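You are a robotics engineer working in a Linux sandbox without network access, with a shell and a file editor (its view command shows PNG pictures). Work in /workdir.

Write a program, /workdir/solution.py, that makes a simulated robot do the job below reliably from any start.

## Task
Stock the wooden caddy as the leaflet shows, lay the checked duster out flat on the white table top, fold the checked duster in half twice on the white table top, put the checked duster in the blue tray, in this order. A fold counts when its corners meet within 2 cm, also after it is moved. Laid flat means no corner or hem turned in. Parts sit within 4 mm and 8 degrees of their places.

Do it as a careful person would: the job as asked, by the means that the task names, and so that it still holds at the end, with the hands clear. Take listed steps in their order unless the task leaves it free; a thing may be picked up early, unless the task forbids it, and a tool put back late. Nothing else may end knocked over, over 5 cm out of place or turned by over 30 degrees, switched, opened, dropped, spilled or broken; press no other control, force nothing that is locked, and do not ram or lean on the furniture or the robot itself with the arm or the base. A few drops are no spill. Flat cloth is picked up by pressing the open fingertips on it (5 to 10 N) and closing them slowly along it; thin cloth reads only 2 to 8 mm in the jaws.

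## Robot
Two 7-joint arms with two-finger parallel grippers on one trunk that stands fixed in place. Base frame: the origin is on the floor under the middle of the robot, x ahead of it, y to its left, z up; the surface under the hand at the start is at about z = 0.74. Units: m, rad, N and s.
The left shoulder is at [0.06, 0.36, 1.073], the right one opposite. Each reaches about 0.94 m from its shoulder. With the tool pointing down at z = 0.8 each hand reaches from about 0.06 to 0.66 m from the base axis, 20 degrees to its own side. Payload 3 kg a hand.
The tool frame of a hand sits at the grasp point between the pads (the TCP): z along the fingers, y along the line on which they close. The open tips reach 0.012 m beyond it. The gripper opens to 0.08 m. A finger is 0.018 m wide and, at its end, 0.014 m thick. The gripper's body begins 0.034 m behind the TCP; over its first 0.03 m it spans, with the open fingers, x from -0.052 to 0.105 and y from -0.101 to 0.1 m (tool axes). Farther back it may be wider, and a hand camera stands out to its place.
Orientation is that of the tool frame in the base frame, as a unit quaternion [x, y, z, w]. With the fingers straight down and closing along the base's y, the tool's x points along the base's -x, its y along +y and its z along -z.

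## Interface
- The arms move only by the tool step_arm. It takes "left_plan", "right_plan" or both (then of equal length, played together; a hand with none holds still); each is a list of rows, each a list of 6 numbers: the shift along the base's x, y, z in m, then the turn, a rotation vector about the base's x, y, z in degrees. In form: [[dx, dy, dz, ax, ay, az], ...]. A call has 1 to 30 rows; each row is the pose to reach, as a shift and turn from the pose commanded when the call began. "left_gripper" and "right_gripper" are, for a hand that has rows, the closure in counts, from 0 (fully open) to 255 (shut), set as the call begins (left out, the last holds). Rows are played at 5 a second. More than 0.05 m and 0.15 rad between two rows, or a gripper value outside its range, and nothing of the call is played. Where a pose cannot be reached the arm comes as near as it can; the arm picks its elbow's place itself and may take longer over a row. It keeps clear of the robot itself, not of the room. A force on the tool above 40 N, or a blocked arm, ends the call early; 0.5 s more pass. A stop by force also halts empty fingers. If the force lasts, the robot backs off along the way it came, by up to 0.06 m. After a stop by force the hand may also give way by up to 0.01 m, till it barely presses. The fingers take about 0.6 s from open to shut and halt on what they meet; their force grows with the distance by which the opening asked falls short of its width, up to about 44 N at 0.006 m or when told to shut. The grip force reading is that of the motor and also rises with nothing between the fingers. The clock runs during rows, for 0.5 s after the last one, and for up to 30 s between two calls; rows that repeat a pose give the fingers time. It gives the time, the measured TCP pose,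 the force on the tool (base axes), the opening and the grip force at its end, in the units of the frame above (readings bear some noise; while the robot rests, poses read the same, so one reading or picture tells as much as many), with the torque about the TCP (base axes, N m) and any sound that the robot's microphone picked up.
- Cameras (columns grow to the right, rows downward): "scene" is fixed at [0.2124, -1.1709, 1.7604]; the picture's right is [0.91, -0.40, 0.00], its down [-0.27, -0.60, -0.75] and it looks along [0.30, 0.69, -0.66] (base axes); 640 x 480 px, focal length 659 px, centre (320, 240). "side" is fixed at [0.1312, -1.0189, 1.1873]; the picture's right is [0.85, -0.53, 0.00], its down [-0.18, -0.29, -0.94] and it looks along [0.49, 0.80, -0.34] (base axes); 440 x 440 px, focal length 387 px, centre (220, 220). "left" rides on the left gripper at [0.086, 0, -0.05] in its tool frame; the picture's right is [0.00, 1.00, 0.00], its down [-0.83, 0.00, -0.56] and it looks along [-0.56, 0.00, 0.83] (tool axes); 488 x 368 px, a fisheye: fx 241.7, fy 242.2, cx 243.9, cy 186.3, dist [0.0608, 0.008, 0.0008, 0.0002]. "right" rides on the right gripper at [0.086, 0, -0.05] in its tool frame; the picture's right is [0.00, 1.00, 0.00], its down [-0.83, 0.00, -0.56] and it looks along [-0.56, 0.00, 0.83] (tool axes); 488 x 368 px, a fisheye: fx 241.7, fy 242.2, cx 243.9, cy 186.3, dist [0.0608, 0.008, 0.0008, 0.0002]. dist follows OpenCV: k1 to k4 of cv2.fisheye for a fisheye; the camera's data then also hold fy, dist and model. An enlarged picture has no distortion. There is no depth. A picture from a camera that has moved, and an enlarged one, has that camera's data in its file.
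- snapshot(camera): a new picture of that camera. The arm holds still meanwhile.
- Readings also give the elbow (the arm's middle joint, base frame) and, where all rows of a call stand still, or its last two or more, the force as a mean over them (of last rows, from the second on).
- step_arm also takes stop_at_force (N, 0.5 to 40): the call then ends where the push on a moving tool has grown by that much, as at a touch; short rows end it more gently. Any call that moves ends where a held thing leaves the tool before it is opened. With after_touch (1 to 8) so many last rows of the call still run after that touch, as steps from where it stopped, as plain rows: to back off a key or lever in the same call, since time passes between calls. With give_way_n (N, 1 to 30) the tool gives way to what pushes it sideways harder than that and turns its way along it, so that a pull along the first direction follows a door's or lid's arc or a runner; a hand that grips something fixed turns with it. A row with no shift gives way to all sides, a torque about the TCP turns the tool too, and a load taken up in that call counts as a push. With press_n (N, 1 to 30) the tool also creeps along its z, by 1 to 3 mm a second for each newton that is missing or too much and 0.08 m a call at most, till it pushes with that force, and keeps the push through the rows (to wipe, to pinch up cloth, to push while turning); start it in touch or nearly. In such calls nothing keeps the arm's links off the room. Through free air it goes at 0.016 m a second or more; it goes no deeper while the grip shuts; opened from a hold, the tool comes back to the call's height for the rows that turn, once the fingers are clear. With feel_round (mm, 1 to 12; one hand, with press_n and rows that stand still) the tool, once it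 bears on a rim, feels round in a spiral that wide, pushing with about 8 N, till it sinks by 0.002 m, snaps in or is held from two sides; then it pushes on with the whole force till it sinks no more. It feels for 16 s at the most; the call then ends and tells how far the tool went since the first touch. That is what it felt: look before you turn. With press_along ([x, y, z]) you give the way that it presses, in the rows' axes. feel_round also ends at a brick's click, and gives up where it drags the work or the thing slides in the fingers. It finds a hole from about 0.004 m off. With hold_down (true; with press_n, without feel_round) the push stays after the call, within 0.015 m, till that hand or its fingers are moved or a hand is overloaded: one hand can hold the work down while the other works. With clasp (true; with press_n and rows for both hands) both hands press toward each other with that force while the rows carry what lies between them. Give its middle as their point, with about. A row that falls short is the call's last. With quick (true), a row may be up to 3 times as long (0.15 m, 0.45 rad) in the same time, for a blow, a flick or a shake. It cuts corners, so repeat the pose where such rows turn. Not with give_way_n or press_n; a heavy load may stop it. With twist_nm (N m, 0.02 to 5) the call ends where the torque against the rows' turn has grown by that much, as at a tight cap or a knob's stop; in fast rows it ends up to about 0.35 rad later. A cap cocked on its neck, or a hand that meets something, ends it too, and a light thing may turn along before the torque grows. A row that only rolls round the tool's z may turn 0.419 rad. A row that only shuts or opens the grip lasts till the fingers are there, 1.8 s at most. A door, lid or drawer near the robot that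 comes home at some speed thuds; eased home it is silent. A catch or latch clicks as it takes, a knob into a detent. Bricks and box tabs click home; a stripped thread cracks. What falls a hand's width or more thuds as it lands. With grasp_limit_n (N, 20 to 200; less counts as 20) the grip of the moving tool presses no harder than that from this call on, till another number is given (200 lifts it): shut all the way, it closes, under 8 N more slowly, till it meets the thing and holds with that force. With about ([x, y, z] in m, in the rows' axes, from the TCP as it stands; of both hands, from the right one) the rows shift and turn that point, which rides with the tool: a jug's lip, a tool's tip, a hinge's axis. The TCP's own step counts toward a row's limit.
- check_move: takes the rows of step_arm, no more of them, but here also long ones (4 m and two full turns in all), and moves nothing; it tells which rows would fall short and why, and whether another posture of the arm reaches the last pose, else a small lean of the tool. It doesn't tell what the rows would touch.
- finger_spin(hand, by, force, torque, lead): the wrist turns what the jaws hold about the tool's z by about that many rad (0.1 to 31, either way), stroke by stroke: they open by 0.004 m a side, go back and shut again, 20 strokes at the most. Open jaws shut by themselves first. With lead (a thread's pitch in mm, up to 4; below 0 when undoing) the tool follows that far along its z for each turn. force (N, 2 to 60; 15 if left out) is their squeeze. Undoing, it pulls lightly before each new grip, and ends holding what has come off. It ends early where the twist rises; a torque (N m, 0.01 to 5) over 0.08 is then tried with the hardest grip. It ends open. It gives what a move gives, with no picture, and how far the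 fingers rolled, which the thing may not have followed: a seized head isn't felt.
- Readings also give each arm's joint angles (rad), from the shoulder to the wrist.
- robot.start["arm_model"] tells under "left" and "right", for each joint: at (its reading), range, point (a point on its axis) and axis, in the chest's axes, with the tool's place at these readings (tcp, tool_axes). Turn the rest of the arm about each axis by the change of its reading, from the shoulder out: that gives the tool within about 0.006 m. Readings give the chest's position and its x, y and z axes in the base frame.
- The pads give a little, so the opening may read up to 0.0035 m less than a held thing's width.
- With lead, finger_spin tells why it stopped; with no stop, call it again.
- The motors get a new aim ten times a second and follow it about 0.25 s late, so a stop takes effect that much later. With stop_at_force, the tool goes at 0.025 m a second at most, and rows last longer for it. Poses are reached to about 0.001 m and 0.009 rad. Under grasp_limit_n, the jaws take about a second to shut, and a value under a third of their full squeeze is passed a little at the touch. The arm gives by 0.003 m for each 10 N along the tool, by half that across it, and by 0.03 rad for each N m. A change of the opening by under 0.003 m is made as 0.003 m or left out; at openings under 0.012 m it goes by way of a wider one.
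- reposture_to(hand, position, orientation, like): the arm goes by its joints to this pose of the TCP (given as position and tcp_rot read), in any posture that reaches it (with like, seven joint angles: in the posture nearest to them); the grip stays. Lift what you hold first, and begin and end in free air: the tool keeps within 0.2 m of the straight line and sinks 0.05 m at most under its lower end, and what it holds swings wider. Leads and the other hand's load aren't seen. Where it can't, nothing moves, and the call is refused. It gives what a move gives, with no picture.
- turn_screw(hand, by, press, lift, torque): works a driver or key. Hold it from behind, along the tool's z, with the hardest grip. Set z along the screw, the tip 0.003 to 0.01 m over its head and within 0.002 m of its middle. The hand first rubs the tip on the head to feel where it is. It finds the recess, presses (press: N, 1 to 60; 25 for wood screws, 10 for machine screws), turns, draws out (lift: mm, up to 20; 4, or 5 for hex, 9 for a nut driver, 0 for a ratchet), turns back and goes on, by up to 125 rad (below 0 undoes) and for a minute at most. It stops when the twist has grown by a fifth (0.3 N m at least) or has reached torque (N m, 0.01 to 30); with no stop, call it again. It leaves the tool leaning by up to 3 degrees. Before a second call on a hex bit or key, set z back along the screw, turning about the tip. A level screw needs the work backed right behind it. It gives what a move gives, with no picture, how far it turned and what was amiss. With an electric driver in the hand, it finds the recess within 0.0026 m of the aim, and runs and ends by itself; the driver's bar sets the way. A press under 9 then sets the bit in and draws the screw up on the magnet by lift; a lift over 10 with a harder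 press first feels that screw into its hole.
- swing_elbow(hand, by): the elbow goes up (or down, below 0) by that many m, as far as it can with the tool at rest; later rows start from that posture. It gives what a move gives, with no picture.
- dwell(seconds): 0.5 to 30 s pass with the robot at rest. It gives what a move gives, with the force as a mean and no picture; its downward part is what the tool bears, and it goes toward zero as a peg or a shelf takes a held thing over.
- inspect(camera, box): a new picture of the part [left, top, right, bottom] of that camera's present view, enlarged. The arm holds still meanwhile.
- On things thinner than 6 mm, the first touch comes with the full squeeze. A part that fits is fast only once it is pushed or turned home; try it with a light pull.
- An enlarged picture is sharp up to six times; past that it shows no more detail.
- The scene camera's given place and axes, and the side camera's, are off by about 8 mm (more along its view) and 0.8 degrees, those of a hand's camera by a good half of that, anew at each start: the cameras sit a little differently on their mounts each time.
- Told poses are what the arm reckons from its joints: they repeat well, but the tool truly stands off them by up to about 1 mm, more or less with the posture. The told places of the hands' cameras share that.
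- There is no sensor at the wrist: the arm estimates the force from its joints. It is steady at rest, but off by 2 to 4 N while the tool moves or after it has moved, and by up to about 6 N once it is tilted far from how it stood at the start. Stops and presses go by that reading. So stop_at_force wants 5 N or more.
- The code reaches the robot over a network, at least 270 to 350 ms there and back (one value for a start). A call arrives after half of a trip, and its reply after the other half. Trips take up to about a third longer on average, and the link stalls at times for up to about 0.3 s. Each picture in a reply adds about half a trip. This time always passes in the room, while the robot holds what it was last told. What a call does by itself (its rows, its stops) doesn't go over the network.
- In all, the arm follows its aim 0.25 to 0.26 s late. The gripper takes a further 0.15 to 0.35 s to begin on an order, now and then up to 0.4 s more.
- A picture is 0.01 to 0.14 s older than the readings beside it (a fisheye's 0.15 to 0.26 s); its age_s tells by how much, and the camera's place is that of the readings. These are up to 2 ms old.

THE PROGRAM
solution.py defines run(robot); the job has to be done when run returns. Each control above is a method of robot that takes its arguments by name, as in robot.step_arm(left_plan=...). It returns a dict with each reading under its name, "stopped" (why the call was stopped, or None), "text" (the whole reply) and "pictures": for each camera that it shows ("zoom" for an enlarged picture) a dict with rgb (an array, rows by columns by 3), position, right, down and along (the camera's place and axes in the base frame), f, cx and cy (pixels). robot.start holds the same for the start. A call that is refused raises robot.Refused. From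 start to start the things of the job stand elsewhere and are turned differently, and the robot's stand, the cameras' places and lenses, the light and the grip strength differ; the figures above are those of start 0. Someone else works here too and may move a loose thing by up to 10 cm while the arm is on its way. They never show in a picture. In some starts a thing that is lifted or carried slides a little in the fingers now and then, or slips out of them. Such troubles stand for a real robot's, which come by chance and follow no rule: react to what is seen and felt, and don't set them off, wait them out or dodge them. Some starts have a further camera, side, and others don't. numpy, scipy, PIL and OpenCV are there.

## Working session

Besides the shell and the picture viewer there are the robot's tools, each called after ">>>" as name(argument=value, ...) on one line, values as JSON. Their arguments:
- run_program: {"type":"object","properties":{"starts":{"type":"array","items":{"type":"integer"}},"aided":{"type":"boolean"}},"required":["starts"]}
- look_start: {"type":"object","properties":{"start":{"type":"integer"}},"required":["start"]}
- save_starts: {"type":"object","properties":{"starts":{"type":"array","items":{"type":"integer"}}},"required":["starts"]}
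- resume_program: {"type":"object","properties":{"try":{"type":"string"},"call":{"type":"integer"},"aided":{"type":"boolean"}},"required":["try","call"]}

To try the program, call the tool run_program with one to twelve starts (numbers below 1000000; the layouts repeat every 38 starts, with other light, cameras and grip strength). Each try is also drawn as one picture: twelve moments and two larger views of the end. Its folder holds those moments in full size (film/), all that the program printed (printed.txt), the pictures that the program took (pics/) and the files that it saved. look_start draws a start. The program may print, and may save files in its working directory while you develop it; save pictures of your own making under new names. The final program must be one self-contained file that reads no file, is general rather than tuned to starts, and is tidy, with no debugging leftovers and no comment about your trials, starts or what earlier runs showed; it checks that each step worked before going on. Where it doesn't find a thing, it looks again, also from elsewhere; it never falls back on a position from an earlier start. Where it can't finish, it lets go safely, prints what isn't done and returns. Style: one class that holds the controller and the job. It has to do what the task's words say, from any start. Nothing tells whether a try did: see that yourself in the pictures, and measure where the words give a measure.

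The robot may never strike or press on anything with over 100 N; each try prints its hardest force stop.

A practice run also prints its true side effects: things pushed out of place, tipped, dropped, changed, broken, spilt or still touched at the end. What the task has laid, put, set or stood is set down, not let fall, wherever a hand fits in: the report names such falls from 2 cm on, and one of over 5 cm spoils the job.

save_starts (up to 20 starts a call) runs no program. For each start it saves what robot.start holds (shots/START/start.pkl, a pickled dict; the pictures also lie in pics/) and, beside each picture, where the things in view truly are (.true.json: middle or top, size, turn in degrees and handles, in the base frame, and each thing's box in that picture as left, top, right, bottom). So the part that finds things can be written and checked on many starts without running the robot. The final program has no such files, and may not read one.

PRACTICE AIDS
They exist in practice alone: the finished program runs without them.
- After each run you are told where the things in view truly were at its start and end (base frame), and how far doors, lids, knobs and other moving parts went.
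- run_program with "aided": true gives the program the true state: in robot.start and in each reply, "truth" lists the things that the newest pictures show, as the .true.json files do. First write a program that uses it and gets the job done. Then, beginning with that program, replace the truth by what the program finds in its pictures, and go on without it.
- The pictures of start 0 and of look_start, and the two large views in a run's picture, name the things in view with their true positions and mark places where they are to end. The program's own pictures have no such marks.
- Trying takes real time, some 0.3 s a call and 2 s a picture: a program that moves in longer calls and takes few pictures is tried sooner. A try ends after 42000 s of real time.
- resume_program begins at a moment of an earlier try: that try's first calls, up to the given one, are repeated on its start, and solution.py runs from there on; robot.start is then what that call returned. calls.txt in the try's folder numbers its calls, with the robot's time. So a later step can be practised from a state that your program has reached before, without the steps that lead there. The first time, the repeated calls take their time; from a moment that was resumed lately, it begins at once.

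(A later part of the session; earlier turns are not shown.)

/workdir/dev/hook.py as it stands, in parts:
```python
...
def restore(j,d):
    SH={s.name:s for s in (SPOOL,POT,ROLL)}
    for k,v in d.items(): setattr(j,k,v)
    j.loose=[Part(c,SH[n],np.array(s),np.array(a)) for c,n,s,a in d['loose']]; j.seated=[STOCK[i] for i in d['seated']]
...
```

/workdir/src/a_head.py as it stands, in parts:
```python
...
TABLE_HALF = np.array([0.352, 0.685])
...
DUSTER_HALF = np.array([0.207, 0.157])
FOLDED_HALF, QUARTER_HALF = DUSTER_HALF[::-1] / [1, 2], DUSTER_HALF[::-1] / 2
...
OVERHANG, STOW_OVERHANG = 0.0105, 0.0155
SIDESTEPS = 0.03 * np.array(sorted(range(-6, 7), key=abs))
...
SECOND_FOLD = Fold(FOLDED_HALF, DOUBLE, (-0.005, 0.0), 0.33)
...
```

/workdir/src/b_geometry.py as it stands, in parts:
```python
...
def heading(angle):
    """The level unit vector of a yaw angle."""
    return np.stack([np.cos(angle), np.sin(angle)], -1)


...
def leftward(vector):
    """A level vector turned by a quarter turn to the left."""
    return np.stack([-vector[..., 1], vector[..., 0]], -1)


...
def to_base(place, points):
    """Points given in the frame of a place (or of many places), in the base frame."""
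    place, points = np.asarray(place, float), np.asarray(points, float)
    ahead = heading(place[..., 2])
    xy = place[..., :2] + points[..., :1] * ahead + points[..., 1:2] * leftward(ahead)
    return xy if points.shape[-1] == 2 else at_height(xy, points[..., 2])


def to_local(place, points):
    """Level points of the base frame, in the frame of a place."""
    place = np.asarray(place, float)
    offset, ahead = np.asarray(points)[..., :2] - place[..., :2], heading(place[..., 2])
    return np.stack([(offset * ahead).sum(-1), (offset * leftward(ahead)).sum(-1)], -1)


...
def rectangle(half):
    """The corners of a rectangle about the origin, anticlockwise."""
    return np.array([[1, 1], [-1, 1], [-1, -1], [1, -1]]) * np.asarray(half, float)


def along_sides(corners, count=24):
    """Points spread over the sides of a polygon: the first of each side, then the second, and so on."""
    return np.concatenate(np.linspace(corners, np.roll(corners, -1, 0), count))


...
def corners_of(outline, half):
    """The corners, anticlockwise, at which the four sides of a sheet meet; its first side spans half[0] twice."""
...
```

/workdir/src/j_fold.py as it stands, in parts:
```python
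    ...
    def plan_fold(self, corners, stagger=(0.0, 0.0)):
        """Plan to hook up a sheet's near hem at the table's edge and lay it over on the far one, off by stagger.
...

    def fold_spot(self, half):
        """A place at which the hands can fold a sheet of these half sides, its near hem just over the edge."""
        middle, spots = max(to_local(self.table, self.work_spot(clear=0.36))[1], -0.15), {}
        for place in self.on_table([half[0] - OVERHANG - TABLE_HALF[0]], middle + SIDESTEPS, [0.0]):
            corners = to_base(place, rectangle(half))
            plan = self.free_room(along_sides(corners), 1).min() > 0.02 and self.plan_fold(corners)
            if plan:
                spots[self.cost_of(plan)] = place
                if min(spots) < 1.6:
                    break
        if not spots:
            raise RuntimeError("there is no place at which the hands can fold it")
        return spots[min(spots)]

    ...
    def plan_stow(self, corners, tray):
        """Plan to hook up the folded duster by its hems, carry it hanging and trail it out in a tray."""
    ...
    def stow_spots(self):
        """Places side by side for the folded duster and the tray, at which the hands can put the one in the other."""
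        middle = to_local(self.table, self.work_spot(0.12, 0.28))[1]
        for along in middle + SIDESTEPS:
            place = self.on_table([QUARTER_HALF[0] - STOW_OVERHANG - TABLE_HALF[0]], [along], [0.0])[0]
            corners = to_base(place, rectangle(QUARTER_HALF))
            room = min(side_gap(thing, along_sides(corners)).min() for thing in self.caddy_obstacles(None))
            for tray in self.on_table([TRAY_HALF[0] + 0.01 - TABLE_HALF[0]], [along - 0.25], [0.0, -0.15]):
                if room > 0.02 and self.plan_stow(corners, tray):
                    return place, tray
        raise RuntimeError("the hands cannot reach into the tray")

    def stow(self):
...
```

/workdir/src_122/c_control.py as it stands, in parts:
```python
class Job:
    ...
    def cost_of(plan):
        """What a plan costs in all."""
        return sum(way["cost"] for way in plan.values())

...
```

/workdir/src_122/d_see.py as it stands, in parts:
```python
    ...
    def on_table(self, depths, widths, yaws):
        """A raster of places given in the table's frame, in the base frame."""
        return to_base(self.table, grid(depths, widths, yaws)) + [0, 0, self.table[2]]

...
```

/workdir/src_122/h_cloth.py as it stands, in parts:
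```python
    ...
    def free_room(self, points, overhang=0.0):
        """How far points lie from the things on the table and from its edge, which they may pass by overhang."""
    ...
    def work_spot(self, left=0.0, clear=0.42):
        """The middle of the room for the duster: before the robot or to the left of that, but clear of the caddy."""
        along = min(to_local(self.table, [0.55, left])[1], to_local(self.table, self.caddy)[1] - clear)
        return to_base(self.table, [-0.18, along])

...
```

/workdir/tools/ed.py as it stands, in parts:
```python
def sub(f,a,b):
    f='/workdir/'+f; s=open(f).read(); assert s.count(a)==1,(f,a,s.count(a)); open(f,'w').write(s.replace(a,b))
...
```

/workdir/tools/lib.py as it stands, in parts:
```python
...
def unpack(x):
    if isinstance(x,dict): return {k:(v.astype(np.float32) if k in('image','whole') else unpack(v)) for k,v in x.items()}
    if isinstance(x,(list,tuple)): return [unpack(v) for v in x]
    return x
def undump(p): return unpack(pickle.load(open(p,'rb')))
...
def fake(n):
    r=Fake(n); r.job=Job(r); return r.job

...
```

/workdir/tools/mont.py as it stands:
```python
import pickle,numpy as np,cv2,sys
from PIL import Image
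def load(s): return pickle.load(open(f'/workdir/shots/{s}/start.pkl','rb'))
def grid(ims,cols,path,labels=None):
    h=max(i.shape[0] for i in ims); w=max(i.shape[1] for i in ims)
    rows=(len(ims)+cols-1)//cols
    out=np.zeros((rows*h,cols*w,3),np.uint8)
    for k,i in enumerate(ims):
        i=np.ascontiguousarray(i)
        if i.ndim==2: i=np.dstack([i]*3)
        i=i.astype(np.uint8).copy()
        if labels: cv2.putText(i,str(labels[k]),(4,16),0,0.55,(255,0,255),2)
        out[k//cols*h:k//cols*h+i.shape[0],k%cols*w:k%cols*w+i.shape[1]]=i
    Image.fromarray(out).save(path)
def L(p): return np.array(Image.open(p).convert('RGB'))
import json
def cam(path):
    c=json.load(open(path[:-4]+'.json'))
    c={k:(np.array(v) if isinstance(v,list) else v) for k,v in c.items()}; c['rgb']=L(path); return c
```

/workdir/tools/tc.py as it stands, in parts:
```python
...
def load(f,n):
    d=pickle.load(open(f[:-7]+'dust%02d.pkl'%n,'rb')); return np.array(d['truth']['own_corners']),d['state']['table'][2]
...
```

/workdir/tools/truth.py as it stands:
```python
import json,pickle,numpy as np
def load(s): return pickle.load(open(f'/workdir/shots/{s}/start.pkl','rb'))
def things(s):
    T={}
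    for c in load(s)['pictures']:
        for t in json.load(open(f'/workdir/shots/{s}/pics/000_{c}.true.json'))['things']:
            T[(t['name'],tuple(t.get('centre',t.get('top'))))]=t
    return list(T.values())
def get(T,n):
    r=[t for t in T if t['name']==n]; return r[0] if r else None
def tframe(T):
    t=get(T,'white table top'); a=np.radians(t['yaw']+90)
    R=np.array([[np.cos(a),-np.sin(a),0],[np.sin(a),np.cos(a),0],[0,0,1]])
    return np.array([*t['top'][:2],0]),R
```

```bash
cd /workdir && cat src/c_control.py
```

```text
class Job:
    """The controller of the two arms, and the job that it does.

    A step that cannot go on raises RuntimeError; its caller tries again or gives up.
    """

    def __init__(self, robot):
        self.robot = robot
        self.readings = dict(robot.start)
        self.arms = {hand: self.arm_model(hand) for hand in HANDS}
        self.aim = {hand: self.pose(hand) for hand in HANDS}
        self.mount = {hand: np.eye(4) for hand in HANDS}
        self.rest, self.gains = {}, {}
        self.saved = {}  # dev
        self.table = self.tray = self.leaflet = self.caddy = self.duster = self.duster_view = None
        self.loose, self.seated, self.heap, self.blocked = [], [], [], []
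        self.folded, self.knocks, self.steps_done = False, 0, 0
        self.dice = np.random.default_rng(0)
        self.spans, self.caddy_shift = dict.fromkeys(HANDS, FULL_OPEN - JAW_PLAY), np.zeros(2)
        self.load = dict.fromkeys(HANDS, NO_LOAD)

    # ------------------------------------------------------------ readings and moves

    def pose(self, hand):
        """The measured pose of a hand."""
        return rigid(Rotation.from_quat(self.readings[hand + "_tcp_rot"]).as_matrix(),
                     self.readings[hand + "_position"])

    def joints(self, hand):
        """The measured joint angles of an arm."""
        return np.array(self.readings[hand + "_joint angles"], float)

    def opening(self, hand):
        """The measured gap between a hand's pads."""
        return float(self.readings[hand + "_gripper_width"])

    def order(self, control, **arguments):
        """Call one of the robot's controls and keep its readings."""
        try:
            reply = getattr(self.robot, control)(**arguments)
        except self.robot.Refused as refusal:
            raise RuntimeError(f"{control} was refused: {refusal}") from refusal
        self.readings.update(reply)
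        if "left the tool" in (reply.get("stopped") or ""):
            self.load = dict.fromkeys(HANDS, NO_LOAD)
        return reply

    def move(self, paths, step=0.04, settle=0, opening=None, exact=True, **options):
        """Take hands along straight lines through their waypoints, in step.

        Returns whether a touch ended the move. Without options that ask for
        touch, a stop raises RuntimeError, and so does a missed goal of an exact move.
        """
        rows = subdivide({hand: np.array([[self.aim[hand], *path, *path[-1:] * settle]])
                          for hand, path in paths.items()}, step, 0.14)
        for first in range(1, next(iter(rows.values())).shape[1], 30):
            arguments = dict(options)
            for hand in paths:
                poses, start = rows[hand][0, first:first + 30], self.aim[hand]
                arguments[hand + "_plan"] = np.hstack([poses[:, :3, 3] - start[:3, 3],
                                                       np.degrees(turn_between(start, poses))]).tolist()
                if opening is not None:
                    arguments[hand + "_gripper"] = int(round(255 * (1 - opening / FULL_OPEN)))
            reply = self.order("step_arm", **arguments)
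            short = "out of reach" in reply["text"]
            for hand in paths:
                strayed = reply["stopped"] or short or "press_n" in options
                self.aim[hand] = self.pose(hand) if strayed else rows[hand][0, first:first + 30][-1]
            if (short and exact) or (reply["stopped"] and not {"stop_at_force", "press_n"} & set(options)):
                raise RuntimeError(reply["stopped"] or "a pose was out of reach")
            if reply["stopped"] or short:
                break
        return bool(reply["stopped"])

    def set_jaws(self, hands, opening, **options):
        """Open or shut the jaws of hands that stay where they are. Returns whether a touch cut that short."""
        return self.move({hand: [self.aim[hand]] for hand in hands}, opening=opening, **options)

    def route(self, hand, postures, goal):
        """The room on, and the stations of, an arm's best way to the joint angles goal from the arms' postures."""
        start, other = postures[hand], postures[OTHER[hand]]
        if np.abs(goal - start).max() < 0.02:
            return 1.0, []
        ends = np.array([start, goal])
        routes = [[]]
        for rise in (0.07, 0.16):
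            raised = np.array([shifted(pose, rise) for pose in self.flange(hand, ends)])
            above = self.solve(hand, ends, raised, 8)[0]
            routes += [[above[0]], [above[1]], [above[0], above[1]]]
        if hand in self.rest:
            routes += [[self.rest[hand]], [above[0], self.rest[hand], above[1]]]
        rooms = [self.route_room(hand, [start, *route, goal], other) for route in routes]
        chosen = next(route for route, room in zip(routes, rooms) if room >= min(0.025, max(rooms) - 0.002))
        return max(rooms) - min(0.002, self.route_room(hand, [start, start], other) - 0.002), [*chosen, goal]

    def stations(self, orders):
        """The way through free air by the first roomy one of orders, all lists of (hand, joint angles), or None."""
        best, most = None, 0.0
        for order in orders:
            postures, stations, least = {hand: self.joints(hand) for hand in HANDS}, [], 1.0
            for hand, goal in order:
                room, route = self.route(hand, postures, goal)
                postures[hand], least = goal, min(least, room)
                stations += [(hand, posture) for posture in route]
            if least >= most:
                best, most = stations, least + 0.003
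            if most > 0.02:
                break
        return best

    def travel(self, *orders):
        """Take the arms through free air by one of orders. Lacking a way, they draw back and try other elbows."""
        def swung(hand, goal):
            return self.solve(hand, goal[None] + swing * ELBOW_SWING, self.flange(hand, goal[None]), 8)[0][0]

        for swing in (0.0, 0.0, -0.7, 0.7):
            stations = self.stations([(hand, swung(hand, goal)) for hand, goal in order] for order in orders)
            if stations is not None:
                try:
                    for hand, posture in stations:
                        self.reposture(hand, posture)
                    return
                except RuntimeError as trouble:
                    if not isinstance(trouble.__cause__, self.robot.Refused):
                        raise
            self.draw_back()
        raise RuntimeError("the arms have no free way")

    def draw_back(self):
        """Raise the hands over the things on the table and take them a little toward where they wait."""
        paths = {}
        for hand, posture in self.rest.items():
            here = self.aim[hand]
            way, up = (self.flange(hand, posture[None])[0] - here)[:2, 3], max(CARRY_Z - here[2, 3], 0)
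            paths[hand] = [shifted(here, up), shifted(here, up + 0.02, min(length(way), 0.08) * unit(way))]
        if paths:
            self.move(paths, exact=False)

    def reposture(self, hand, posture):
        """Turn an arm's joints evenly to a posture, in two legs if the tool would swing wide.

        Where the robot refuses that, the tool is led along the same way row by row.
        """
        if self.knocks > 2:
            raise InterruptedError("the arms keep meeting things that were not seen")
        joints = np.linspace(self.joints(hand), posture, 13)
        poses = self.flange(hand, joints)
        tips = poses[:, :3, 3]
        if (min(tips[[0, -1], 2]) - tips[:, 2].min() > 0.035
                or length(tips - np.linspace(tips[0], tips[-1], 13)).max() > 0.15):
            self.reposture(hand, joints[6])
        try:
            reply = self.order("reposture_to", hand=hand, position=tips[-1].tolist(), like=posture.tolist(),
                               orientation=Rotation.from_matrix(poses[-1, :3, :3]).as_quat().tolist())
        except RuntimeError:
            rest = list(self.flange(hand, np.linspace(self.joints(hand), posture, 7)[1:]))
            if self.can_follow(hand, rest):
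                self.move({hand: rest}, exact=False)
            if np.abs(self.aim[hand] - poses[-1]).max() > 0.001:
                raise
            return
        self.aim[hand] = self.pose(hand) if reply["stopped"] else poses[-1]
        self.knocks += "force" in (reply["stopped"] or "")
        if reply["stopped"]:
            raise RuntimeError(reply["stopped"])

    def park(self, hand):
        """Draw an arm back to its own side, clear of the work."""
        if hand not in self.rest:
            shoulder, side = self.shoulder(hand), SIDE[hand]
            choices = [(abs(swing - 0.6) + 4 * reach,
                        [tool_pose(at_height(shoulder + reach * heading(side * swing), TABLE_Z + 0.3), side * swing)])
                       for swing in np.arange(-0.6, 0.9, 0.15) for reach in (0.33, 0.39)]
            found = self.plan({hand: choices}, margin=0.04)
            if found is None:
                raise RuntimeError(f"the {hand} arm has no place to wait")
            self.rest[hand] = found[hand]["posture"]
        self.travel([(hand, self.rest[hand])])

    # ------------------------------------------------------------ arm model and planning

    def arm_model(self, hand):
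        """The joints of an arm in the base frame, and balls that fill its links."""
        told = self.robot.start["arm_model"][hand]
        chest = rigid(np.transpose(self.robot.start["chest axes"]), self.robot.start["chest position"])
        points, axes = transform(chest, told["point"]), unit(np.array(told["axis"]) @ chest[:3, :3].T)
        tool = chest @ rigid(Rotation.from_matrix(np.transpose(told["tool_axes"])).as_matrix(), told["tcp"])
        upper = unit(points[2] - points[1])
        fore = axes[4] * np.sign(axes[4] @ (points[4] - points[3]))
        inward, fingers = -SIDE[hand] * axes[5], tool[:3, 2]
        hub = tool[:3, 3] + fingers * ((points[5] - tool[:3, 3]) @ fingers)
        balls = [(2, points[1] + along * upper, 0.06) for along in (0.12, 0.22)]
        balls += [(3, points[3] + across * axes[3], 0.057) for across in (-0.06, 0.0, 0.06)]
        balls += [(4, points[4] - back * fore + across * inward, radius) for back, across, radius in (
            (0.29, 0.0, 0.06), (0.22, 0.0, 0.06), (0.17, 0.045, 0.05), (0.12, 0.075, 0.038),
            (0.07, 0.085, 0.038), (0.0, 0.08, 0.052), (0.0, 0.04, 0.05), (0.0, -0.005, 0.05))]
        balls += [(5, hub + along * fingers, 0.047) for along in (-0.035, 0.0, 0.04, 0.075)]
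        low, high = np.transpose(told["range"])
        return {"zero": np.array(told["at"]), "low": low + 0.04, "high": high - 0.04, "points": points, "axes": axes,
                "tool": tool, "links": np.array([ball[0] for ball in balls]),
                "balls": np.array([[*ball[1], ball[2]] for ball in balls])}

    def shoulder(self, hand):
        """The level position of an arm's shoulder."""
        return self.arms[hand]["points"][0, :2]

    @staticmethod
    def gripper_balls(opening):
        """Balls (x, y, z, radius in the tool frame) that fill the gripper; the fingers come first."""
        fingers = [(0.0, side * (opening / 2 + out), z, radius)
                   for out, z, radius in ((0.007, 0.004, 0.0085), (0.008, -0.008, 0.009),
                                          (0.013, -0.02, 0.01), (0.016, -0.032, 0.012)) for side in (-1, 1)]
        body = [(0.0, y, -0.057, 0.023) for y in np.linspace(-0.081, 0.081, 9)]
        body += [(0.0, y, -0.09, 0.026) for y in np.linspace(-0.078, 0.078, 5)]
        fittings = [(-0.034, 0.0, -0.064, 0.024), (0.089, 0.0, -0.067, 0.021), (0.056, 0.0, -0.087, 0.014),
                    (-0.048, 0.048, -0.135, 0.026), (-0.048, -0.048, -0.135, 0.026)]
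        return np.array(fingers + body + fittings)

    def link_frames(self, hand, joints):
        """How each link has moved from the model's posture, for rows of joint angles."""
        arm = self.arms[hand]
        turns = (joints - arm["zero"])[..., None] * arm["axes"]
        frames = np.zeros((len(joints), 7, 4, 4))
        frames[..., :3, :3] = Rotation.from_rotvec(turns.reshape(-1, 3)).as_matrix().reshape(-1, 7, 3, 3)
        frames[..., :3, 3] = arm["points"] - np.einsum("nkij,kj->nki", frames[..., :3, :3], arm["points"])
        frames[..., 3, 3] = 1
        for k in range(1, 7):
            frames[:, k] = frames[:, k - 1] @ frames[:, k]
        return frames

    def flange(self, hand, joints):
        """The tool poses for rows of joint angles."""
        return self.link_frames(hand, joints)[:, 6] @ self.arms[hand]["tool"]

    def body(self, hand, joints, opening, laden=False):
        """Centres (per row of joint angles) and radii of the balls of gripper, arm and, if laden, what it holds."""
        arm, gripper = self.arms[hand], self.gripper_balls(opening)
        gripper = np.vstack([gripper, self.load[hand]]) if laden else gripper
        centres = np.vstack([transform(arm["tool"], gripper[:, :3]), arm["balls"][:, :3]])
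        frames = self.link_frames(hand, joints)[:, np.r_[np.full(len(gripper), 6), arm["links"]], :3]
        return (np.einsum("nkij,kj->nki", frames[..., :3], centres) + frames[..., 3],
                np.r_[gripper[:, 3], arm["balls"][:, 3]])

    def solve(self, hand, joints, goals, rounds):
        """Move rows of joint angles by the least change toward poses; also tells which get there."""
        arm = self.arms[hand]
        for remaining in range(rounds, -1, -1):
            frames = self.link_frames(hand, joints)
            tools = frames[:, 6] @ arm["tool"]
            error = np.hstack([goals[:, :3, 3] - tools[:, :3, 3], 0.3 * turn_between(tools, goals)])
            if remaining == 0 or np.abs(error).max() < 1e-5:
                break
            axes = np.einsum("nkij,kj->nki", frames[..., :3, :3], arm["axes"])
            points = np.einsum("nkij,kj->nki", frames[..., :3, :3], arm["points"]) + frames[..., :3, 3]
            rates = np.concatenate([np.cross(axes, tools[:, None, :3, 3] - points), 0.3 * axes], 2)
            normal = rates.transpose(0, 2, 1) @ rates + 1e-4 * np.eye(6)
            change = (rates @ np.linalg.solve(normal, error[..., None]))[..., 0]
            change /= np.maximum(np.abs(change).max(1, keepdims=True) / 0.5, 1)
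            joints = np.clip(joints + change, arm["low"], arm["high"])
        wrist = frames[:, 4, :3, :3] @ arm["points"][4] + frames[:, 4, :3, 3]
        return joints, (length(error) < 0.001) & (length(wrist - arm["points"][0]) < 0.711)

    def obstacles(self, without=None):
        """All that the arms must keep off but the table top; without is a part to leave out."""
        found = [block([*to_base(self.table, way * (TABLE_HALF + 2)), self.table[2]], (2, 2), 3.0)
                 for way in np.eye(2)]
        if self.leaflet is None:
            found.append(block([*to_base(self.table, [0.22, 0]), self.table[2]], (0.12, TABLE_HALF[1]),
                               TABLE_Z + LEAFLET_HEIGHT))
        for share in np.linspace(0, 1, 8, endpoint=False) if self.leaflet is not None else ():
            front = share * LEAFLET_SETBACK
            found.append(block([*to_base(self.leaflet, [(front + LEAFLET_DEPTH) / 2, 0]), self.leaflet[2]],
                               ((LEAFLET_DEPTH - front) / 2, LEAFLET_HALF_WIDTH),
                               TABLE_Z + (share + 0.125) * LEAFLET_HEIGHT))
        for way in np.vstack([np.eye(2), -np.eye(2)]) if self.tray is not None else ():
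            found.append(block([*to_base(self.tray, way * (TRAY_HALF - 0.002)), self.tray[2]],
                               np.where(way, 0.002, TRAY_HALF), TABLE_Z + TRAY_HEIGHT))
        return found + self.caddy_obstacles(without)

    def room(self, centres, radii, obstacles):
        """How far rows of balls keep from obstacles, from the robot's stand and, the fingers apart, from the table."""
        floors = [block(self.table, TABLE_HALF, TABLE_Z), block((0, 0, 0), STAND_HALF, TABLE_Z + 0.01)]
        tops = gap(floors, centres) - radii
        columns = [block([*arm["points"][0, :2], 0], (0, 0), arm["points"][0, 2] - 0.1, COLUMN_RADIUS)
                   for arm in self.arms.values()]
        return np.minimum((gap([*obstacles, *columns], centres) - radii).min(-1), tops[..., 8:].min(-1))

    @staticmethod
    def room_between(first, second):
        """How far two arms, each given as centres and radii, keep apart beyond what the robot demands."""
        distance = length(first[0][..., :, None, :] - second[0][..., None, :, :])
        return (distance - first[1][:, None] - second[1]).min((-1, -2)) - 0.025

    def route_room(self, hand, postures, other):
        """The least room on an arm's way by the joints through postures, the other arm being in a posture."""
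        joints = np.vstack([np.linspace(start, end, 24) for start, end in zip(postures, postures[1:])])
        centres, radii = body = self.body(hand, joints, self.opening(hand), laden=True)
        return min(self.room(*body, self.obstacles()).min(), (centres[..., 2] - radii).min() - TABLE_Z,
                   self.room_between(body, self.body(OTHER[hand], other[None], FULL_OPEN)).min())

    def trace(self, hand, paths, elbows):
        """The joint angles along finely cut paths, and which of the paths the arm can follow."""
        side, first = SIDE[hand], paths[:, 0]
        toward = bearing(first[:, :2, 3] - 0.2 * first[:, :2, 2] - self.shoulder(hand))
        roll = side * (bearing(first[:, :2, 1] - leftward(first[:, :2, 0])) - np.pi / 2 - toward)
        middle = (self.arms[hand]["low"][6] + self.arms[hand]["high"][6]) / 2
        joints = [0.0, 0.4, 0.0, 1.9, 0.0, 0.9, 0.0] + np.outer(elbows, ELBOW_SWING)
        joints[:, 0] -= side * toward
        joints[:, 6] = middle + wrap(roll - middle)
        joints, able = self.solve(hand, joints, first, 14)
        course = np.repeat(joints[:, None], paths.shape[1], 1)
        for k in range(1, paths.shape[1]):
            live = np.flatnonzero(able)
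            if len(live):
                course[live, k], able[live] = self.solve(hand, course[live, k - 1], paths[live, k], 3)
        return course, able

    def can_follow(self, hand, path):
        """Whether an arm can go on from where it is through waypoints."""
        joints, able = self.joints(hand)[None], [True]
        for pose in subdivide({hand: np.array([[self.aim[hand], *path]])}, 0.06, 0.35)[hand][0, 1:]:
            if able[0]:
                joints, able = self.solve(hand, joints, pose[None], 3)
        return able[0]

    def plan(self, choices, opening=FULL_OPEN, margin=0.01, obstacles=None, swings=(0.0, -0.7, 0.7)):
        """The cheapest of each hand's (cost, waypoints) choices that the arms can follow together.

        Gives, per hand, the choice's index, path, cost and starting posture, or None.
        """
        obstacles = self.obstacles() if obstacles is None else obstacles
        fine = subdivide({hand: np.array([path for _, path in options]) for hand, options in choices.items()},
                         0.06, 0.35)
        ranked = {}
        for hand, options in choices.items():
            index, elbows = np.tile(np.arange(len(options)), len(swings)), np.repeat(swings, len(options))
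            course, able = self.trace(hand, fine[hand][index], elbows)
            if not able.any():
                return None
            course, index, elbows = course[able], index[able], elbows[able]
            centres, radii = self.body(hand, course.reshape(-1, 7), opening)
            centres = centres.reshape(*course.shape[:2], -1, 3)
            room = self.room(centres, radii, obstacles).min(1)
            cost = (np.array([options[i][0] for i in index]) + 0.2 * np.abs(elbows)
                    + 40 * np.maximum(margin + 0.012 - room, 0) + 0.02 * length(course[:, 0] - self.joints(hand)))
            ranked[hand] = [{"index": index[i], "path": options[index[i]][1], "cost": cost[i],
                             "posture": course[i, 0], "body": (centres[i], radii)}
                            for i in np.argsort(cost) if room[i] >= margin][:40]
        for picks in sorted(itertools.product(*ranked.values()), key=lambda ps: sum(p["cost"] for p in ps)):
            bodies = [pick["body"] for pick in picks]
            idle = OTHER[next(iter(choices))]
            if len(picks) == 1:
                bodies.append(self.body(idle, self.rest.get(idle, self.joints(idle))[None], FULL_OPEN))
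            if self.room_between(*[(c[:1], r) for c, r in bodies]).min() > 0.005 \
                    and self.room_between(*bodies).min() > 0.005:
                return dict(zip(choices, picks))
        return None

    @staticmethod
    def cost_of(plan):
        """What a plan costs in all."""
        return sum(way["cost"] for way in plan.values())

    def cheapest(self, plans):
        """The cheapest of plans, of which some may be None."""
        best = min(filter(None, plans), key=self.cost_of, default=None)
        if best is None:
            raise RuntimeError("no hand can get there")
        return best

    def take_up(self, plan):
        """Bring the arms to the start of a plan; an arm that has no part in it waits aside."""
        for hand in HANDS:
            if hand not in plan:
                self.park(hand)
        orders = list(itertools.permutations([(hand, way["posture"]) for hand, way in plan.items()]))
        self.travel(*orders, *([(order[-1][0], self.rest[order[-1][0]]), *order] for order in orders))
```

```bash
cd /workdir && cat src/a_head.py && cat tools/lib.py | head -60 && cat tools/final.sh
```

```text
"""Stock the caddy, lay the duster flat, fold it twice and put it in the tray.

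Lengths are in metres and angles in radians, in the base frame unless said
otherwise. A pose is a 4 x 4 matrix; a place on the table is (x, y, yaw).
"""
import itertools
from collections import namedtuple
from contextlib import suppress

import cv2
import numpy as np
from scipy import ndimage
from scipy.optimize import least_squares
from scipy.spatial.transform import Rotation

STEPS = ("stocking the caddy", "laying the duster flat", "folding it twice", "putting it in the tray",
         "drawing the tray back")

HANDS = ("left", "right")
OTHER = {"left": "right", "right": "left"}
SIDE = {"left": 1.0, "right": -1.0}
FULL_OPEN = 0.08
CAMERA_SEAT = np.array([0.086, 0.0, -0.05])
STAND_HALF = np.array([0.165, 0.51])
COLUMN_RADIUS = 0.1
NO_LOAD = np.empty((0, 4))
ELBOW_SWING = np.array([-0.8, 0.0, 1.0, 0.0, 0.0, 0.0, 0.0])

TABLE_Z = 0.74
TABLE_HALF = np.array([0.352, 0.685])
TRAY_HALF = np.array([0.145, 0.1175])
TRAY_HEIGHT = 0.035
TRAY_FLOOR = 0.004
LEAFLET_HALF_WIDTH = 0.21
LEAFLET_HEIGHT = 0.265
LEAFLET_SETBACK = 0.096
LEAFLET_DEPTH = 0.193

GLARE_GAIN = 0.69
HUES = {"red": 2, "amber": 32, "yellow": 49, "green": 141, "blue": 221}
BOARD_HALF = np.array([0.066, 0.126])
BOARD_Z = TABLE_Z + 0.018
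PEG_RADIUS, PEG_Z, DISC_RADIUS = 0.005, TABLE_Z + 0.07, 0.026
HOLE_RADIUS, HOLE_Z, DOT_RADIUS, DOT_X = 0.0173, TABLE_Z + 0.006, 0.0063, -0.056
POST_RADIUS, POST_Z, POST_XY = 0.014, TABLE_Z + 0.08, (-0.031, -0.088)
CARRY_Z = POST_Z + 0.02
JAW_PLAY = 0.011
CADDY_LEEWAY = 0.04
SPINS = np.radians(np.arange(0, 360, 10))

DUSTER_HALF = np.array([0.207, 0.157])
FOLDED_HALF, QUARTER_HALF = DUSTER_HALF[::-1] / [1, 2], DUSTER_HALF[::-1] / 2
CHECK = 0.0356
HEM_STRIPE = 0.0055
HEAP_Z = TABLE_Z + 0.07
PINCH_Z = TABLE_Z + 0.014
THINNEST, DOUBLE, FOURFOLD = 0.0012, 0.00215, 0.0034
SLIDE_SPAN, TIP_SPAN, WIDE_SPAN = 0.02, 0.042, 0.07
RETRY_SPANS = (TIP_SPAN, WIDE_SPAN, 0.052, FULL_OPEN)
INSET = 0.031
NARROWEST = 0.16
LONGEST_HANG = 0.5
DRAG = 0.06
EDGE_GAP = 0.035
PRESS_REACH, STEADY_REACH, FOLD_REACH = 0.36, 0.43, 0.77
HOVER = 0.08
# Where a corner of the duster, or the crease that ends there, is patted: how far in along each of its sides.
CORNER_PATS = np.linspace((0.025, 0.025), (0.004, 0.004), 3)
CREASE_PATS = np.linspace((0.008, 0.145), (0.008, 0.015), 6)
OVERHANG, STOW_OVERHANG = 0.0105, 0.0155
SIDESTEPS = 0.03 * np.array(sorted(range(-6, 7), key=abs))
HOOK_TILT, HOOK_INSET, HOOK_DEPTH = 0.25, 0.02, 0.016
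# How far inside the table's edge and how high over it a hand goes, as its outer finger lifts a hem and, on the last
# leg, the jaws shut: on the very hem for a fold, and on enough cloth to catch all four layers for stowing it.
FOLD_HOOK = ((0.012, 0.07), (0.014, 0.016), (0.028, 0.0065), (0.035, 0.0115), (0.035, 0.025), (0.004, 0.0215))
STOW_HOOK = ((0.008, 0.073), (0.008, 0.011), (0.025, 0.009), (0.035, 0.014), (0.035, 0.028), (0.009, 0.021))
# The stations of a plan that begins with such a hook.
HOOKED, SHUT, DRAWN, RAISED, APEX = 4, 8, 9, 10, 11

# A round part: its radius, the radius of its bore, its height, its outer rims as (radius, height),
# how high over its foot it is gripped, and the height at which it enters its seat.
Shape = namedtuple("Shape", "name radius bore height rims grip mouth")
SPOOL = Shape("spool", 0.022, 0.0058, 0.044, ((0.022, 0.0), (0.022, 0.044)), 0.033, PEG_Z)
POT = Shape("pot", 0.018, 0.0, 0.048, ((0.016, 0.002), (0.018, 0.039), (0.018, 0.048)), 0.041, BOARD_Z)
ROLL = Shape("tape roll", 0.027, 0.017, 0.019, ((0.027, 0.0), (0.027, 0.019)), 0.02, POST_Z)

# A part: where its foot is and which way its axis points. The leaflet's steps give that in the caddy's frame.
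Part = namedtuple("Part", "colour shape spot axis", defaults=[(0.0, 0.0, 1.0)])
STOCK = (Part("green", SPOOL, (0.036, -0.093, BOARD_Z)), Part("yellow", SPOOL, (0.036, -0.031, BOARD_Z)),
         Part("red", SPOOL, (0.036, 0.031, BOARD_Z)), Part("white", SPOOL, (0.036, 0.093, BOARD_Z)),
         Part("yellow", POT, (-0.028, -0.019, HOLE_Z)), Part("red", POT, (-0.028, 0.037, HOLE_Z)),
         Part("blue", POT, (-0.028, 0.093, HOLE_Z)),
         *(Part("amber", ROLL, (*POST_XY, BOARD_Z + below * ROLL.height)) for below in range(3)))

# A fold: the half sides and least thickness of the sheet, how far off the far hem the near one is laid,
# and by what share of any extra cloth in the jaws the hands stop short.
Fold = namedtuple("Fold", "half thickness stagger heed")
FIRST_FOLD = Fold(DUSTER_HALF, THINNEST, (0.0, -0.0035), 1.0)
SECOND_FOLD = Fold(FOLDED_HALF, DOUBLE, (-0.005, 0.0), 0.33)

# A way to take cloth: how much it promises, the two spots to pinch, how far it will hang, and whether nearly open.
Hold = namedtuple("Hold", "merit spots hang opened")


import sys,glob,types,pickle,time; sys.path.insert(0,'/workdir/tools')
import numpy as np, cv2
import truth as TR
from mont import grid as montage, L
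np.set_printoptions(precision=4,suppress=True,linewidth=170)
exec(''.join(open(f).read() for f in sorted(glob.glob('/workdir/src/[a-y]_*.py'))))
def job(s):
    return Job(types.SimpleNamespace(start=TR.load(s)))
def start_views(j): return [j.view_of(p,c) for c,p in j.robot.start['pictures'].items()]
def u8(im): return np.nan_to_num(im).clip(0,255).astype(np.uint8)
def topshow(im): return np.ascontiguousarray(u8(im).swapaxes(0,1)[::-1,::-1])
def unpack(x):
    if isinstance(x,dict): return {k:(v.astype(np.float32) if k in('image','whole') else unpack(v)) for k,v in x.items()}
    if isinstance(x,(list,tuple)): return [unpack(v) for v in x]
    return x
def undump(p): return unpack(pickle.load(open(p,'rb')))
class Fake:
    """kinematic stand-in for the robot"""
    class Refused(Exception): pass
    def __init__(s,n): s.start=TR.load(n); s.job=None; s.n=0
    def put(s,h,q):
        T=s.job.flange(h,q[None])[0]; return {h+'_position':T[:3,3],h+'_tcp_rot':Rotation.from_matrix(T[:3,:3]).as_quat(),h+'_joint angles':q,'stopped':None,'text':''}
    def reposture_to(s,hand,like,**k): s.n+=1; return s.put(hand,np.array(like))
    def snapshot(s,camera): return {'pictures':{camera:s.start['pictures'][camera]}}
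    def step_arm(s,**a):
        r={}
        for h in HANDS:
            if h+'_plan' in a:
                q=s.job.joints(h)[None]; T=s.job.aim[h]
                for row in a[h+'_plan']:
                    q,ok=s.job.solve(h,q,rigid(Rotation.from_rotvec(row[3:],degrees=True).as_matrix()@T[:3,:3],T[:3,3]+row[:3])[None],3)
                r.update(s.put(h,q[0]))
                if h+'_gripper' in a: r[h+'_gripper_width']=max(0.003,0.08*(1-a[h+'_gripper']/255))
        return r
def fake(n):
    r=Fake(n); r.job=Job(r); return r.job

def recal(j,S,more=()):
    for h in HANDS:
        V,c=S[h]; j.mount[h]=np.eye(4)
        for v in V: j.remount(v)
        j.fit_mount(h,V,j.track_features(V,c))
    for v in [*S['survey'],*more]: j.remount(v)

def truth_job(s):
    j=fake(s); T=TR.things(s); V=start_views(j)
    def pl(n):
        t=TR.get(T,n); return np.array([*t.get('centre',t.get('top'))[:2],np.radians(t['yaw']+90)])
    j.table=pl('white table top'); j.tray=pl('tray'); j.find_leaflet(V)
    for h in HANDS: j.park(h)
    j.caddy=pl('wooden caddy')
    for t in T:
        for sh in (SPOOL,POT,ROLL):
            if sh.name in t['name']: j.loose.append(Part(t['name'].split()[0],sh,at_height(t['centre'],TABLE_Z)))
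    j.T=T
    return j
exec(open('/workdir/dev/hook.py').read())
def pic_view(j,f):
    import json
    p=json.load(open(f[:-4]+'.json')); p['rgb']=L(f); cam=f.split('_')[-1][:-4]
#!/bin/bash
cd /workdir; python3 - <<'PY'
import glob,re
s=''
for f in sorted(glob.glob('src/[a-z]_*.py')):
    t=''.join(l for l in open(f) if not l.rstrip().endswith('# dev')).strip('\n')
    s+=('' if not s else '\n' if t.startswith('    ') else '\n\n')+t+'\n'
open('solution.py','w').write(s)
PY
python3 -c "import solution"
```

```bash
cd /workdir/tools && cat > t335.py <<'EOF'
from lib import *
j=fake(335%38)
for k in (17,33,49):
    D=undump('../runs/124_start335/dust%02d.pkl'%k); restore(j,D['state'])
    c=corners_of(D['outline'],FOLDED_HALF); c=np.roll(c,2*((c[0]-c[1])@heading(j.table[2])<0),0)
    t=time.time(); p=j.plan_fold(c,SECOND_FOLD.stagger)
    print(k,to_local(j.table,c).round(4).tolist(),p and (j.cost_of(p),j.draw),round(time.time()-t,1),j.table)
    if k==17:
        half=FOLDED_HALF
        middle=max(to_local(j.table, j.work_spot(clear=0.36))[1], -0.15); print('middle',middle, 'caddy',to_local(j.table,j.caddy),'tray',to_local(j.table,j.tray))
        for place in j.on_table([half[0] - OVERHANG - TABLE_HALF[0]], middle + SIDESTEPS, [0.0]):
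            out=[]
            for grow in (0,0.005,0.01):
                cs=to_base(place,rectangle(half+[grow,0])+[grow,0]); p=j.plan_fold(cs); out.append(p and (round(j.cost_of(p),2),round(j.draw,3)))
            print(to_local(j.table,place).round(3),round(j.free_room(along_sides(cs),1).min(),3),out)
EOF
timeout 550 python3 t335.py
```

```text
17 [[-0.0438, 0.1851], [-0.3633, 0.1843], [-0.3622, -0.0283], [-0.0404, -0.0246]] None 2.0 [ 0.6581 -0.1319 -0.0863]
middle -0.011426223615465246 caddy [-0.0297  0.3486] tray [-0.1502 -0.5371]
[-0.206 -0.011] 0.124 [(np.float64(2.09), np.float64(0.02)), (np.float64(2.09), np.float64(0.02)), (np.float64(2.09), np.float64(0.02))]
[-0.206 -0.041] 0.154 [(np.float64(2.12), np.float64(0.02)), (np.float64(2.12), np.float64(0.02)), (np.float64(2.12), np.float64(0.02))]
[-0.206  0.019] 0.094 [(np.float64(2.73), np.float64(0.02)), (np.float64(2.73), np.float64(0.02)), (np.float64(2.73), np.float64(0.02))]
[-0.206 -0.071] 0.184 [(np.float64(2.32), np.float64(0.02)), (np.float64(2.32), np.float64(0.02)), (np.float64(2.32), np.float64(0.02))]
[-0.206  0.049] 0.064 [(np.float64(5.97), np.float64(0.02)), (np.float64(5.89), np.float64(0.02)), (np.float64(5.8), np.float64(0.02))]
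[-0.206 -0.101] 0.214 [None, None, None]
[-0.206  0.079] 0.034 [(np.float64(2.04), np.float64(0.06)), (np.float64(1.74), np.float64(0.1)), (np.float64(1.74), np.float64(0.1))]
[-0.206 -0.131] 0.184 [None, None, None]
[-0.206  0.109] 0.005 [None, None, None]
[-0.206 -0.161] 0.154 [None, None, None]
[-0.206  0.139] -0.023 [None, None, None]
[-0.205 -0.191] 0.124 [None, None, None]
[-0.205  0.169] -0.05 [None, None, None]
33 [[-0.0443, 0.1887], [-0.3617, 0.1837], [-0.3626, -0.0239], [-0.0397, -0.0213]] None 2.1 [ 0.6582 -0.1319 -0.0863]
49 [[-0.0402, 0.1801], [-0.3615, 0.1822], [-0.3619, -0.0275], [-0.0391, -0.0285]] (np.float64(2.1030184345307905), np.float64(0.06)) 0.7 [ 0.658  -0.1319 -0.087 ]
```

```bash
cd /workdir && cp -r src src_124 && python3 - <<'EOF'
exec(open('tools/ed.py').read())
sub('src/j_fold.py','''        """A place at which the hands can fold a sheet of these half sides, its near hem just over the edge."""
''','''        """A place at which the hands can fold a sheet of these half sides, its near hem just over the edge.

        If possible, that still goes when the sheet comes to lie a little to either side.
        """
        aside = 0.008 * leftward(heading(self.table[2]))
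''')
sub('src/j_fold.py','''                spots[self.cost_of(plan)] = place
''','''                misses = sum(self.plan_fold(corners + way * aside) is None for way in (1, -1))
                spots[self.cost_of(plan) + 2 * misses] = place
''')
EOF
nproc; cd tools && cat > t335b.py <<'EOF'
from lib import *
import multiprocessing as mp, re, os
def one(r):
    s=int(r.split('start')[1]); j=fake(s%38)
    fs=sorted(glob.glob(r+'/dust*.pkl'))
    out=[s,s%38]
    st={}
    for f in fs:
        D=pickle.load(open(f,'rb'))
        if not D['truth']: return out
        o=D['truth']['lies_open']
        if o>0.97: st={'a':D['state']}
        elif 'a' in st and 0.48<o<0.54: st.setdefault('b',D['state'])
        elif 'b' in st and 0.23<o<0.29: st.setdefault('c',D['state'])
    for key,half in (('a',DUSTER_HALF),('b',FOLDED_HALF)):
        if key not in st: continue
        restore(j,unpack(st[key]))
        try:
            p=j.fold_spot(half); c=to_base(p,rectangle(half)); a=0.008*leftward(heading(j.table[2]))
            out.append((key,round(float(to_local(j.table,p)[1]),3),round(float(j.cost_of(j.plan_fold(c))),2),[int(j.plan_fold(c+w*a) is None) for w in(1,-1)]))
        except RuntimeError as e: out.append((key,str(e)))
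    if 'c' in st:
        restore(j,unpack(st['c']))
        try:
            p,t=j.stow_spots(); c=to_base(p,rectangle(QUARTER_HALF)); a=0.008*leftward(heading(j.table[2]))
            out.append(('c',round(float(to_local(j.table,p)[1]),3),round(float(j.cost_of(j.plan_stow(c,t))),2),[int(j.plan_stow(c+w*a,t) is None) for w in(1,-1)],[int(j.plan_stow(c,t+np.r_[w*a,0]) is None) for w in(1,-1)]))
        except RuntimeError as e: out.append(('c',str(e)))
    return out
rs={}
for r in sorted(glob.glob('../runs/11[89]_start*')+glob.glob('../runs/12[0134]_start*')):
    if os.path.isdir(r) and len(glob.glob(r+'/dust*.pkl'))>15: rs[int(r.split('start')[1])%38]=r
with mp.Pool(os.cpu_count()) as P:
    for o in P.imap(one,[rs[k] for k in sorted(rs)]): print(*o,flush=True)
EOF
OMP_NUM_THREADS=1 timeout 560 python3 t335b.py
```

```text
2
304 0 ('a', -0.049, 1.51, [0, 0]) ('b', -0.049, 0.75, [0, 0]) ('c', 0.031, 2.71, [1, 0], [0, 0])
305 1 ('a', -0.002, 0.83, [0, 0]) ('b', -0.002, 0.73, [0, 0]) ('c', 0.078, 1.44, [0, 0], [0, 0])
270 4 ('a', -0.001, 1.17, [0, 0]) ('b', -0.001, 0.74, [0, 0]) ('c', 0.079, 1.53, [0, 0], [0, 0])
274 8 ('a', 0.037, 0.17, [0, 0]) ('b', 0.037, 0.72, [0, 0]) ('c', 0.144, 1.34, [0, 0], [0, 0])
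275 9 ('a', -0.041, 0.2, [0, 0]) ('b', -0.041, 0.83, [0, 0]) ('c', 0.077, 1.44, [0, 0], [0, 0])
352 10
277 11 ('a', 0.041, 0.23, [0, 0]) ('b', 0.041, 0.64, [0, 0]) ('c', 0.121, 1.25, [0, 0], [0, 0])
278 12 ('a', -0.018, 0.3, [0, 0]) ('b', 0.012, 0.84, [0, 0]) ('c', 0.062, 1.25, [0, 0], [0, 0])
279 13 ('a', -0.049, 0.28, [0, 0]) ('b', -0.049, 0.65, [0, 0]) ('c', 0.068, 3.36, [0, 0], [0, 0])
318 14 ('a', 0.056, 0.22, [0, 0]) ('b', 0.056, 1.03, [0, 0]) ('c', 0.136, 1.35, [0, 0], [0, 0])
319 15 ('a', -0.045, 0.4, [0, 0]) ('b', -0.045, 0.74, [0, 0]) ('c', 0.035, 1.24, [0, 0], [0, 0])
320 16 ('a', 0.058, 0.09, [0, 0]) ('b', 0.028, 0.64, [0, 0]) ('c', 0.138, 1.32, [0, 0], [0, 0])
321 17 ('a', -0.005, 0.29, [0, 0]) ('b', -0.005, 0.65, [0, 0]) ('c', 0.075, 1.53, [0, 1], [0, 0])
322 18 ('a', -0.08, 0.85, [0, 0]) ('b', -0.05, 1.13, [0, 0]) ('c', -0.0, 3.67, [0, 0], [0, 0])
323 19 ('a', -0.091, 0.08, [0, 0]) ('b', -0.091, 0.65, [0, 0]) ('c', -0.011, 1.62, [0, 0], [0, 0])
324 20 ('a', -0.002, 0.94, [0, 0]) ('b', -0.062, 1.53, [0, 0]) ('c', 0.078, 3.56, [0, 0], [0, 0])
287 21 ('a', -0.003, 0.2, [0, 0]) ('b', -0.003, 0.63, [0, 0]) ('c', 0.077, 1.25, [0, 0], [0, 0])
326 22 ('a', 0.043, 0.39, [0, 0]) ('b', 0.043, 0.73, [0, 0]) ('c', 0.123, 1.34, [0, 0], [0, 0])
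327 23 ('a', 0.009, 2.86, [0, 0]) ('b', 0.069, 0.96, [0, 0]) ('c', 0.029, 1.32, [0, 1], [0, 0])
328 24 ('a', 0.055, 0.19, [0, 0])
329 25 ('a', 0.085, 0.28, [0, 0]) ('b', 0.085, 0.83, [0, 0]) ('c', 0.165, 1.45, [0, 0], [0, 0])
330 26 ('a', -0.15, 0.37, [0, 0]) ('b', -0.15, 0.96, [0, 0]) ('c', -0.076, 2.34, [0, 0], [0, 0])
331 27 ('a', -0.15, 0.3, [0, 0]) ('b', -0.15, 0.86, [0, 0]) ('c', -0.105, 2.27, [0, 0], [0, 0])
332 28 ('a', -0.023, 0.82, [0, 0]) ('b', -0.023, 0.73, [0, 0]) ('c', 0.057, 1.24, [0, 0], [0, 0])
333 29 ('a', -0.057, 0.65, [0, 0]) ('b', -0.027, 2.09, [0, 0]) ('c', 0.023, 2.7, [0, 0], [0, 0])
334 30 ('a', 0.047, 0.63, [0, 0]) ('b', 0.047, 1.53, [0, 0]) ('c', 0.127, 1.45, [0, 0], [0, 0])
335 31 ('a', -0.011, 0.75, [0, 0])
336 32 ('a', 0.008, 0.2, [0, 0]) ('b', 0.008, 0.84, [0, 0]) ('c', 0.128, 1.34, [0, 0], [0, 0])
337 33 ('a', -0.073, 1.2, [0, 0]) ('b', -0.073, 0.73, [0, 0]) ('c', 0.007, 2.14, [0, 0], [0, 0])
338 34 ('a', -0.089, 0.29, [0, 0]) ('b', -0.089, 0.66, [0, 0]) ('c', 0.029, 3.46, [0, 0], [0, 0])
339 35 ('a', -0.063, 0.17, [0, 0]) ('b', -0.063, 0.65, [0, 0]) ('c', 0.017, 1.52, [0, 0], [0, 0])
340 36 ('a', -0.15, 0.4, [0, 0]) ('b', -0.15, 0.67, [0, 0]) ('c', -0.033, 3.56, [0, 1], [0, 0])
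303 37 ('a', -0.132, 0.63, [0, 0]) ('b', -0.102, 0.64, [0, 0]) ('c', 0.008, 2.7, [0, 0], [0, 0])
```

```bash
cd /workdir && cp src_124/j_fold.py src/j_fold.py && python3 - <<'EOF'
exec(open('tools/ed.py').read())
f='src/j_fold.py'
sub(f,'''    def fold_spot(self, half):
''','''    def has_leeway(self, planner, corners, *more):
        """Whether a planner also finds a way when a sheet comes to lie a little to either side of these corners."""
        return all(planner(corners + aside * leftward(heading(self.table[2])), *more) for aside in (0.008, -0.008))

    def fold_spot(self, half):
''')
sub(f,'''                spots[self.cost_of(plan)] = place
''','''                spots[self.cost_of(plan) + (0 if self.has_leeway(self.plan_fold, corners) else 2)] = place
''')
sub(f,'''        middle = to_local(self.table, self.work_spot(0.12, 0.28))[1]
''','''        middle, tight = to_local(self.table, self.work_spot(0.12, 0.28))[1], []
''')
sub(f,'''                    return place, tray
        raise RuntimeError("the hands cannot reach into the tray")
''','''                    if self.has_leeway(self.plan_stow, corners, tray):
                        return place, tray
                    tight.append((place, tray))
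        if not tight:
            raise RuntimeError("the hands cannot reach into the tray")
        return tight[0]
''')
EOF
cd tools && sed -i 's/for k in sorted(rs)\]/for k in (0,17,23,36,31)]/; s/out.append((.c.,round(float(to_local(j.table,p)\[1\]),3),/out.append(("c",round(float(to_local(j.table,p)[1]),3),round(float(t[2]-j.table[2]),2),/; s/if o>0.97: st={/if o>0.97 and "c" not in st: st={/' t335b.py && OMP_NUM_THREADS=1 timeout 560 python3 t335b.py; cd ..; grep -n -i "yellow pot" runs/124_start333/log.txt | tail -5 | cut -c1-200; grep -E "Trouble|Not done|STAGE" runs/124_start333/log.txt | cut -c1-200
```

```text
304 0 ('a', -0.049, 1.51, [0, 0]) ('b', -0.049, 0.75, [0, 0]) ('c', 0.031, -0.15, 2.08, [0, 0], [0, 0])
321 17 ('a', -0.005, 0.29, [0, 0]) ('b', -0.005, 0.65, [0, 0]) ('c', 0.075, -0.15, 1.36, [0, 0], [0, 0])
327 23 ('a', 0.009, 2.86, [0, 0]) ('b', 0.069, 0.96, [0, 0]) ('c', 0.149, 0.0, 3.41, [0, 0], [0, 0])
340 36 ('a', -0.15, 0.4, [0, 0]) ('b', -0.15, 0.67, [0, 0]) ('c', -0.033, -0.15, 3.56, [0, 0], [0, 0])
335 31 ('a', -0.011, 0.76, [0, 0]) ('b', -0.011, 2.09, [0, 0]) ('c', 0.129, 0.0, 2.45, [0, 0], [0, 0])
Trouble with the red pot: it does not sit in its place
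STAGE stocked 199
Trouble repinch
STAGE flat
STAGE stowed 0.02004993765576344
STAGE home 0.019416487838947616
```

```bash
cd /workdir && tools/final.sh && wc -l solution.py && awk 'length>120' solution.py | wc -l && grep -n -E "# dev|truth|open\(|pickle|note_|\.saved|self\.draw\b|self\.home" solution.py; grep -n "print(" solution.py; python3 -m pyflakes solution.py 2>&1 | head; ls runs/124_start333 | grep -v dust; ls runs/124_start333/film; ls runs | grep 124_start333
```

```text
2742 solution.py
0
452:def share_open(outline):
459:    holds, share = [], share_open(outline)
462:    if opened and share > 0.96 * min(share_open(corners), 1):
2339:                    stuck, share = 0.7 < share_open(outline) < share + 0.03, share_open(outline)
1906:                print(f"Trouble with the {part.colour} {part.shape.name}: {trouble}")
2343:                print(f"Trouble in laying the duster out: {trouble}")
2710:                print(f"Trouble with the duster: {trouble}")
2731:                print(f"Not done: {STEPS[0]} (a pot no longer sits in its place)")
2733:            print(f"Not done: {', '.join(STEPS[self.steps_done:])} ({trouble})")
python3.13: No module named pyflakes
calls.txt
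film
film.png
log.txt
pics
printed.txt
solution.py
state.pkl
stocked.pkl
stray1.pkl
00_0s.png
01_52s.png
02_87s.png
03_144s.png
04_235s.png
05_324s.png
06_514s.png
07_673s.png
08_836s.png
09_1040s.png
10_1227s.png
11_1442s.png
124_start333
```

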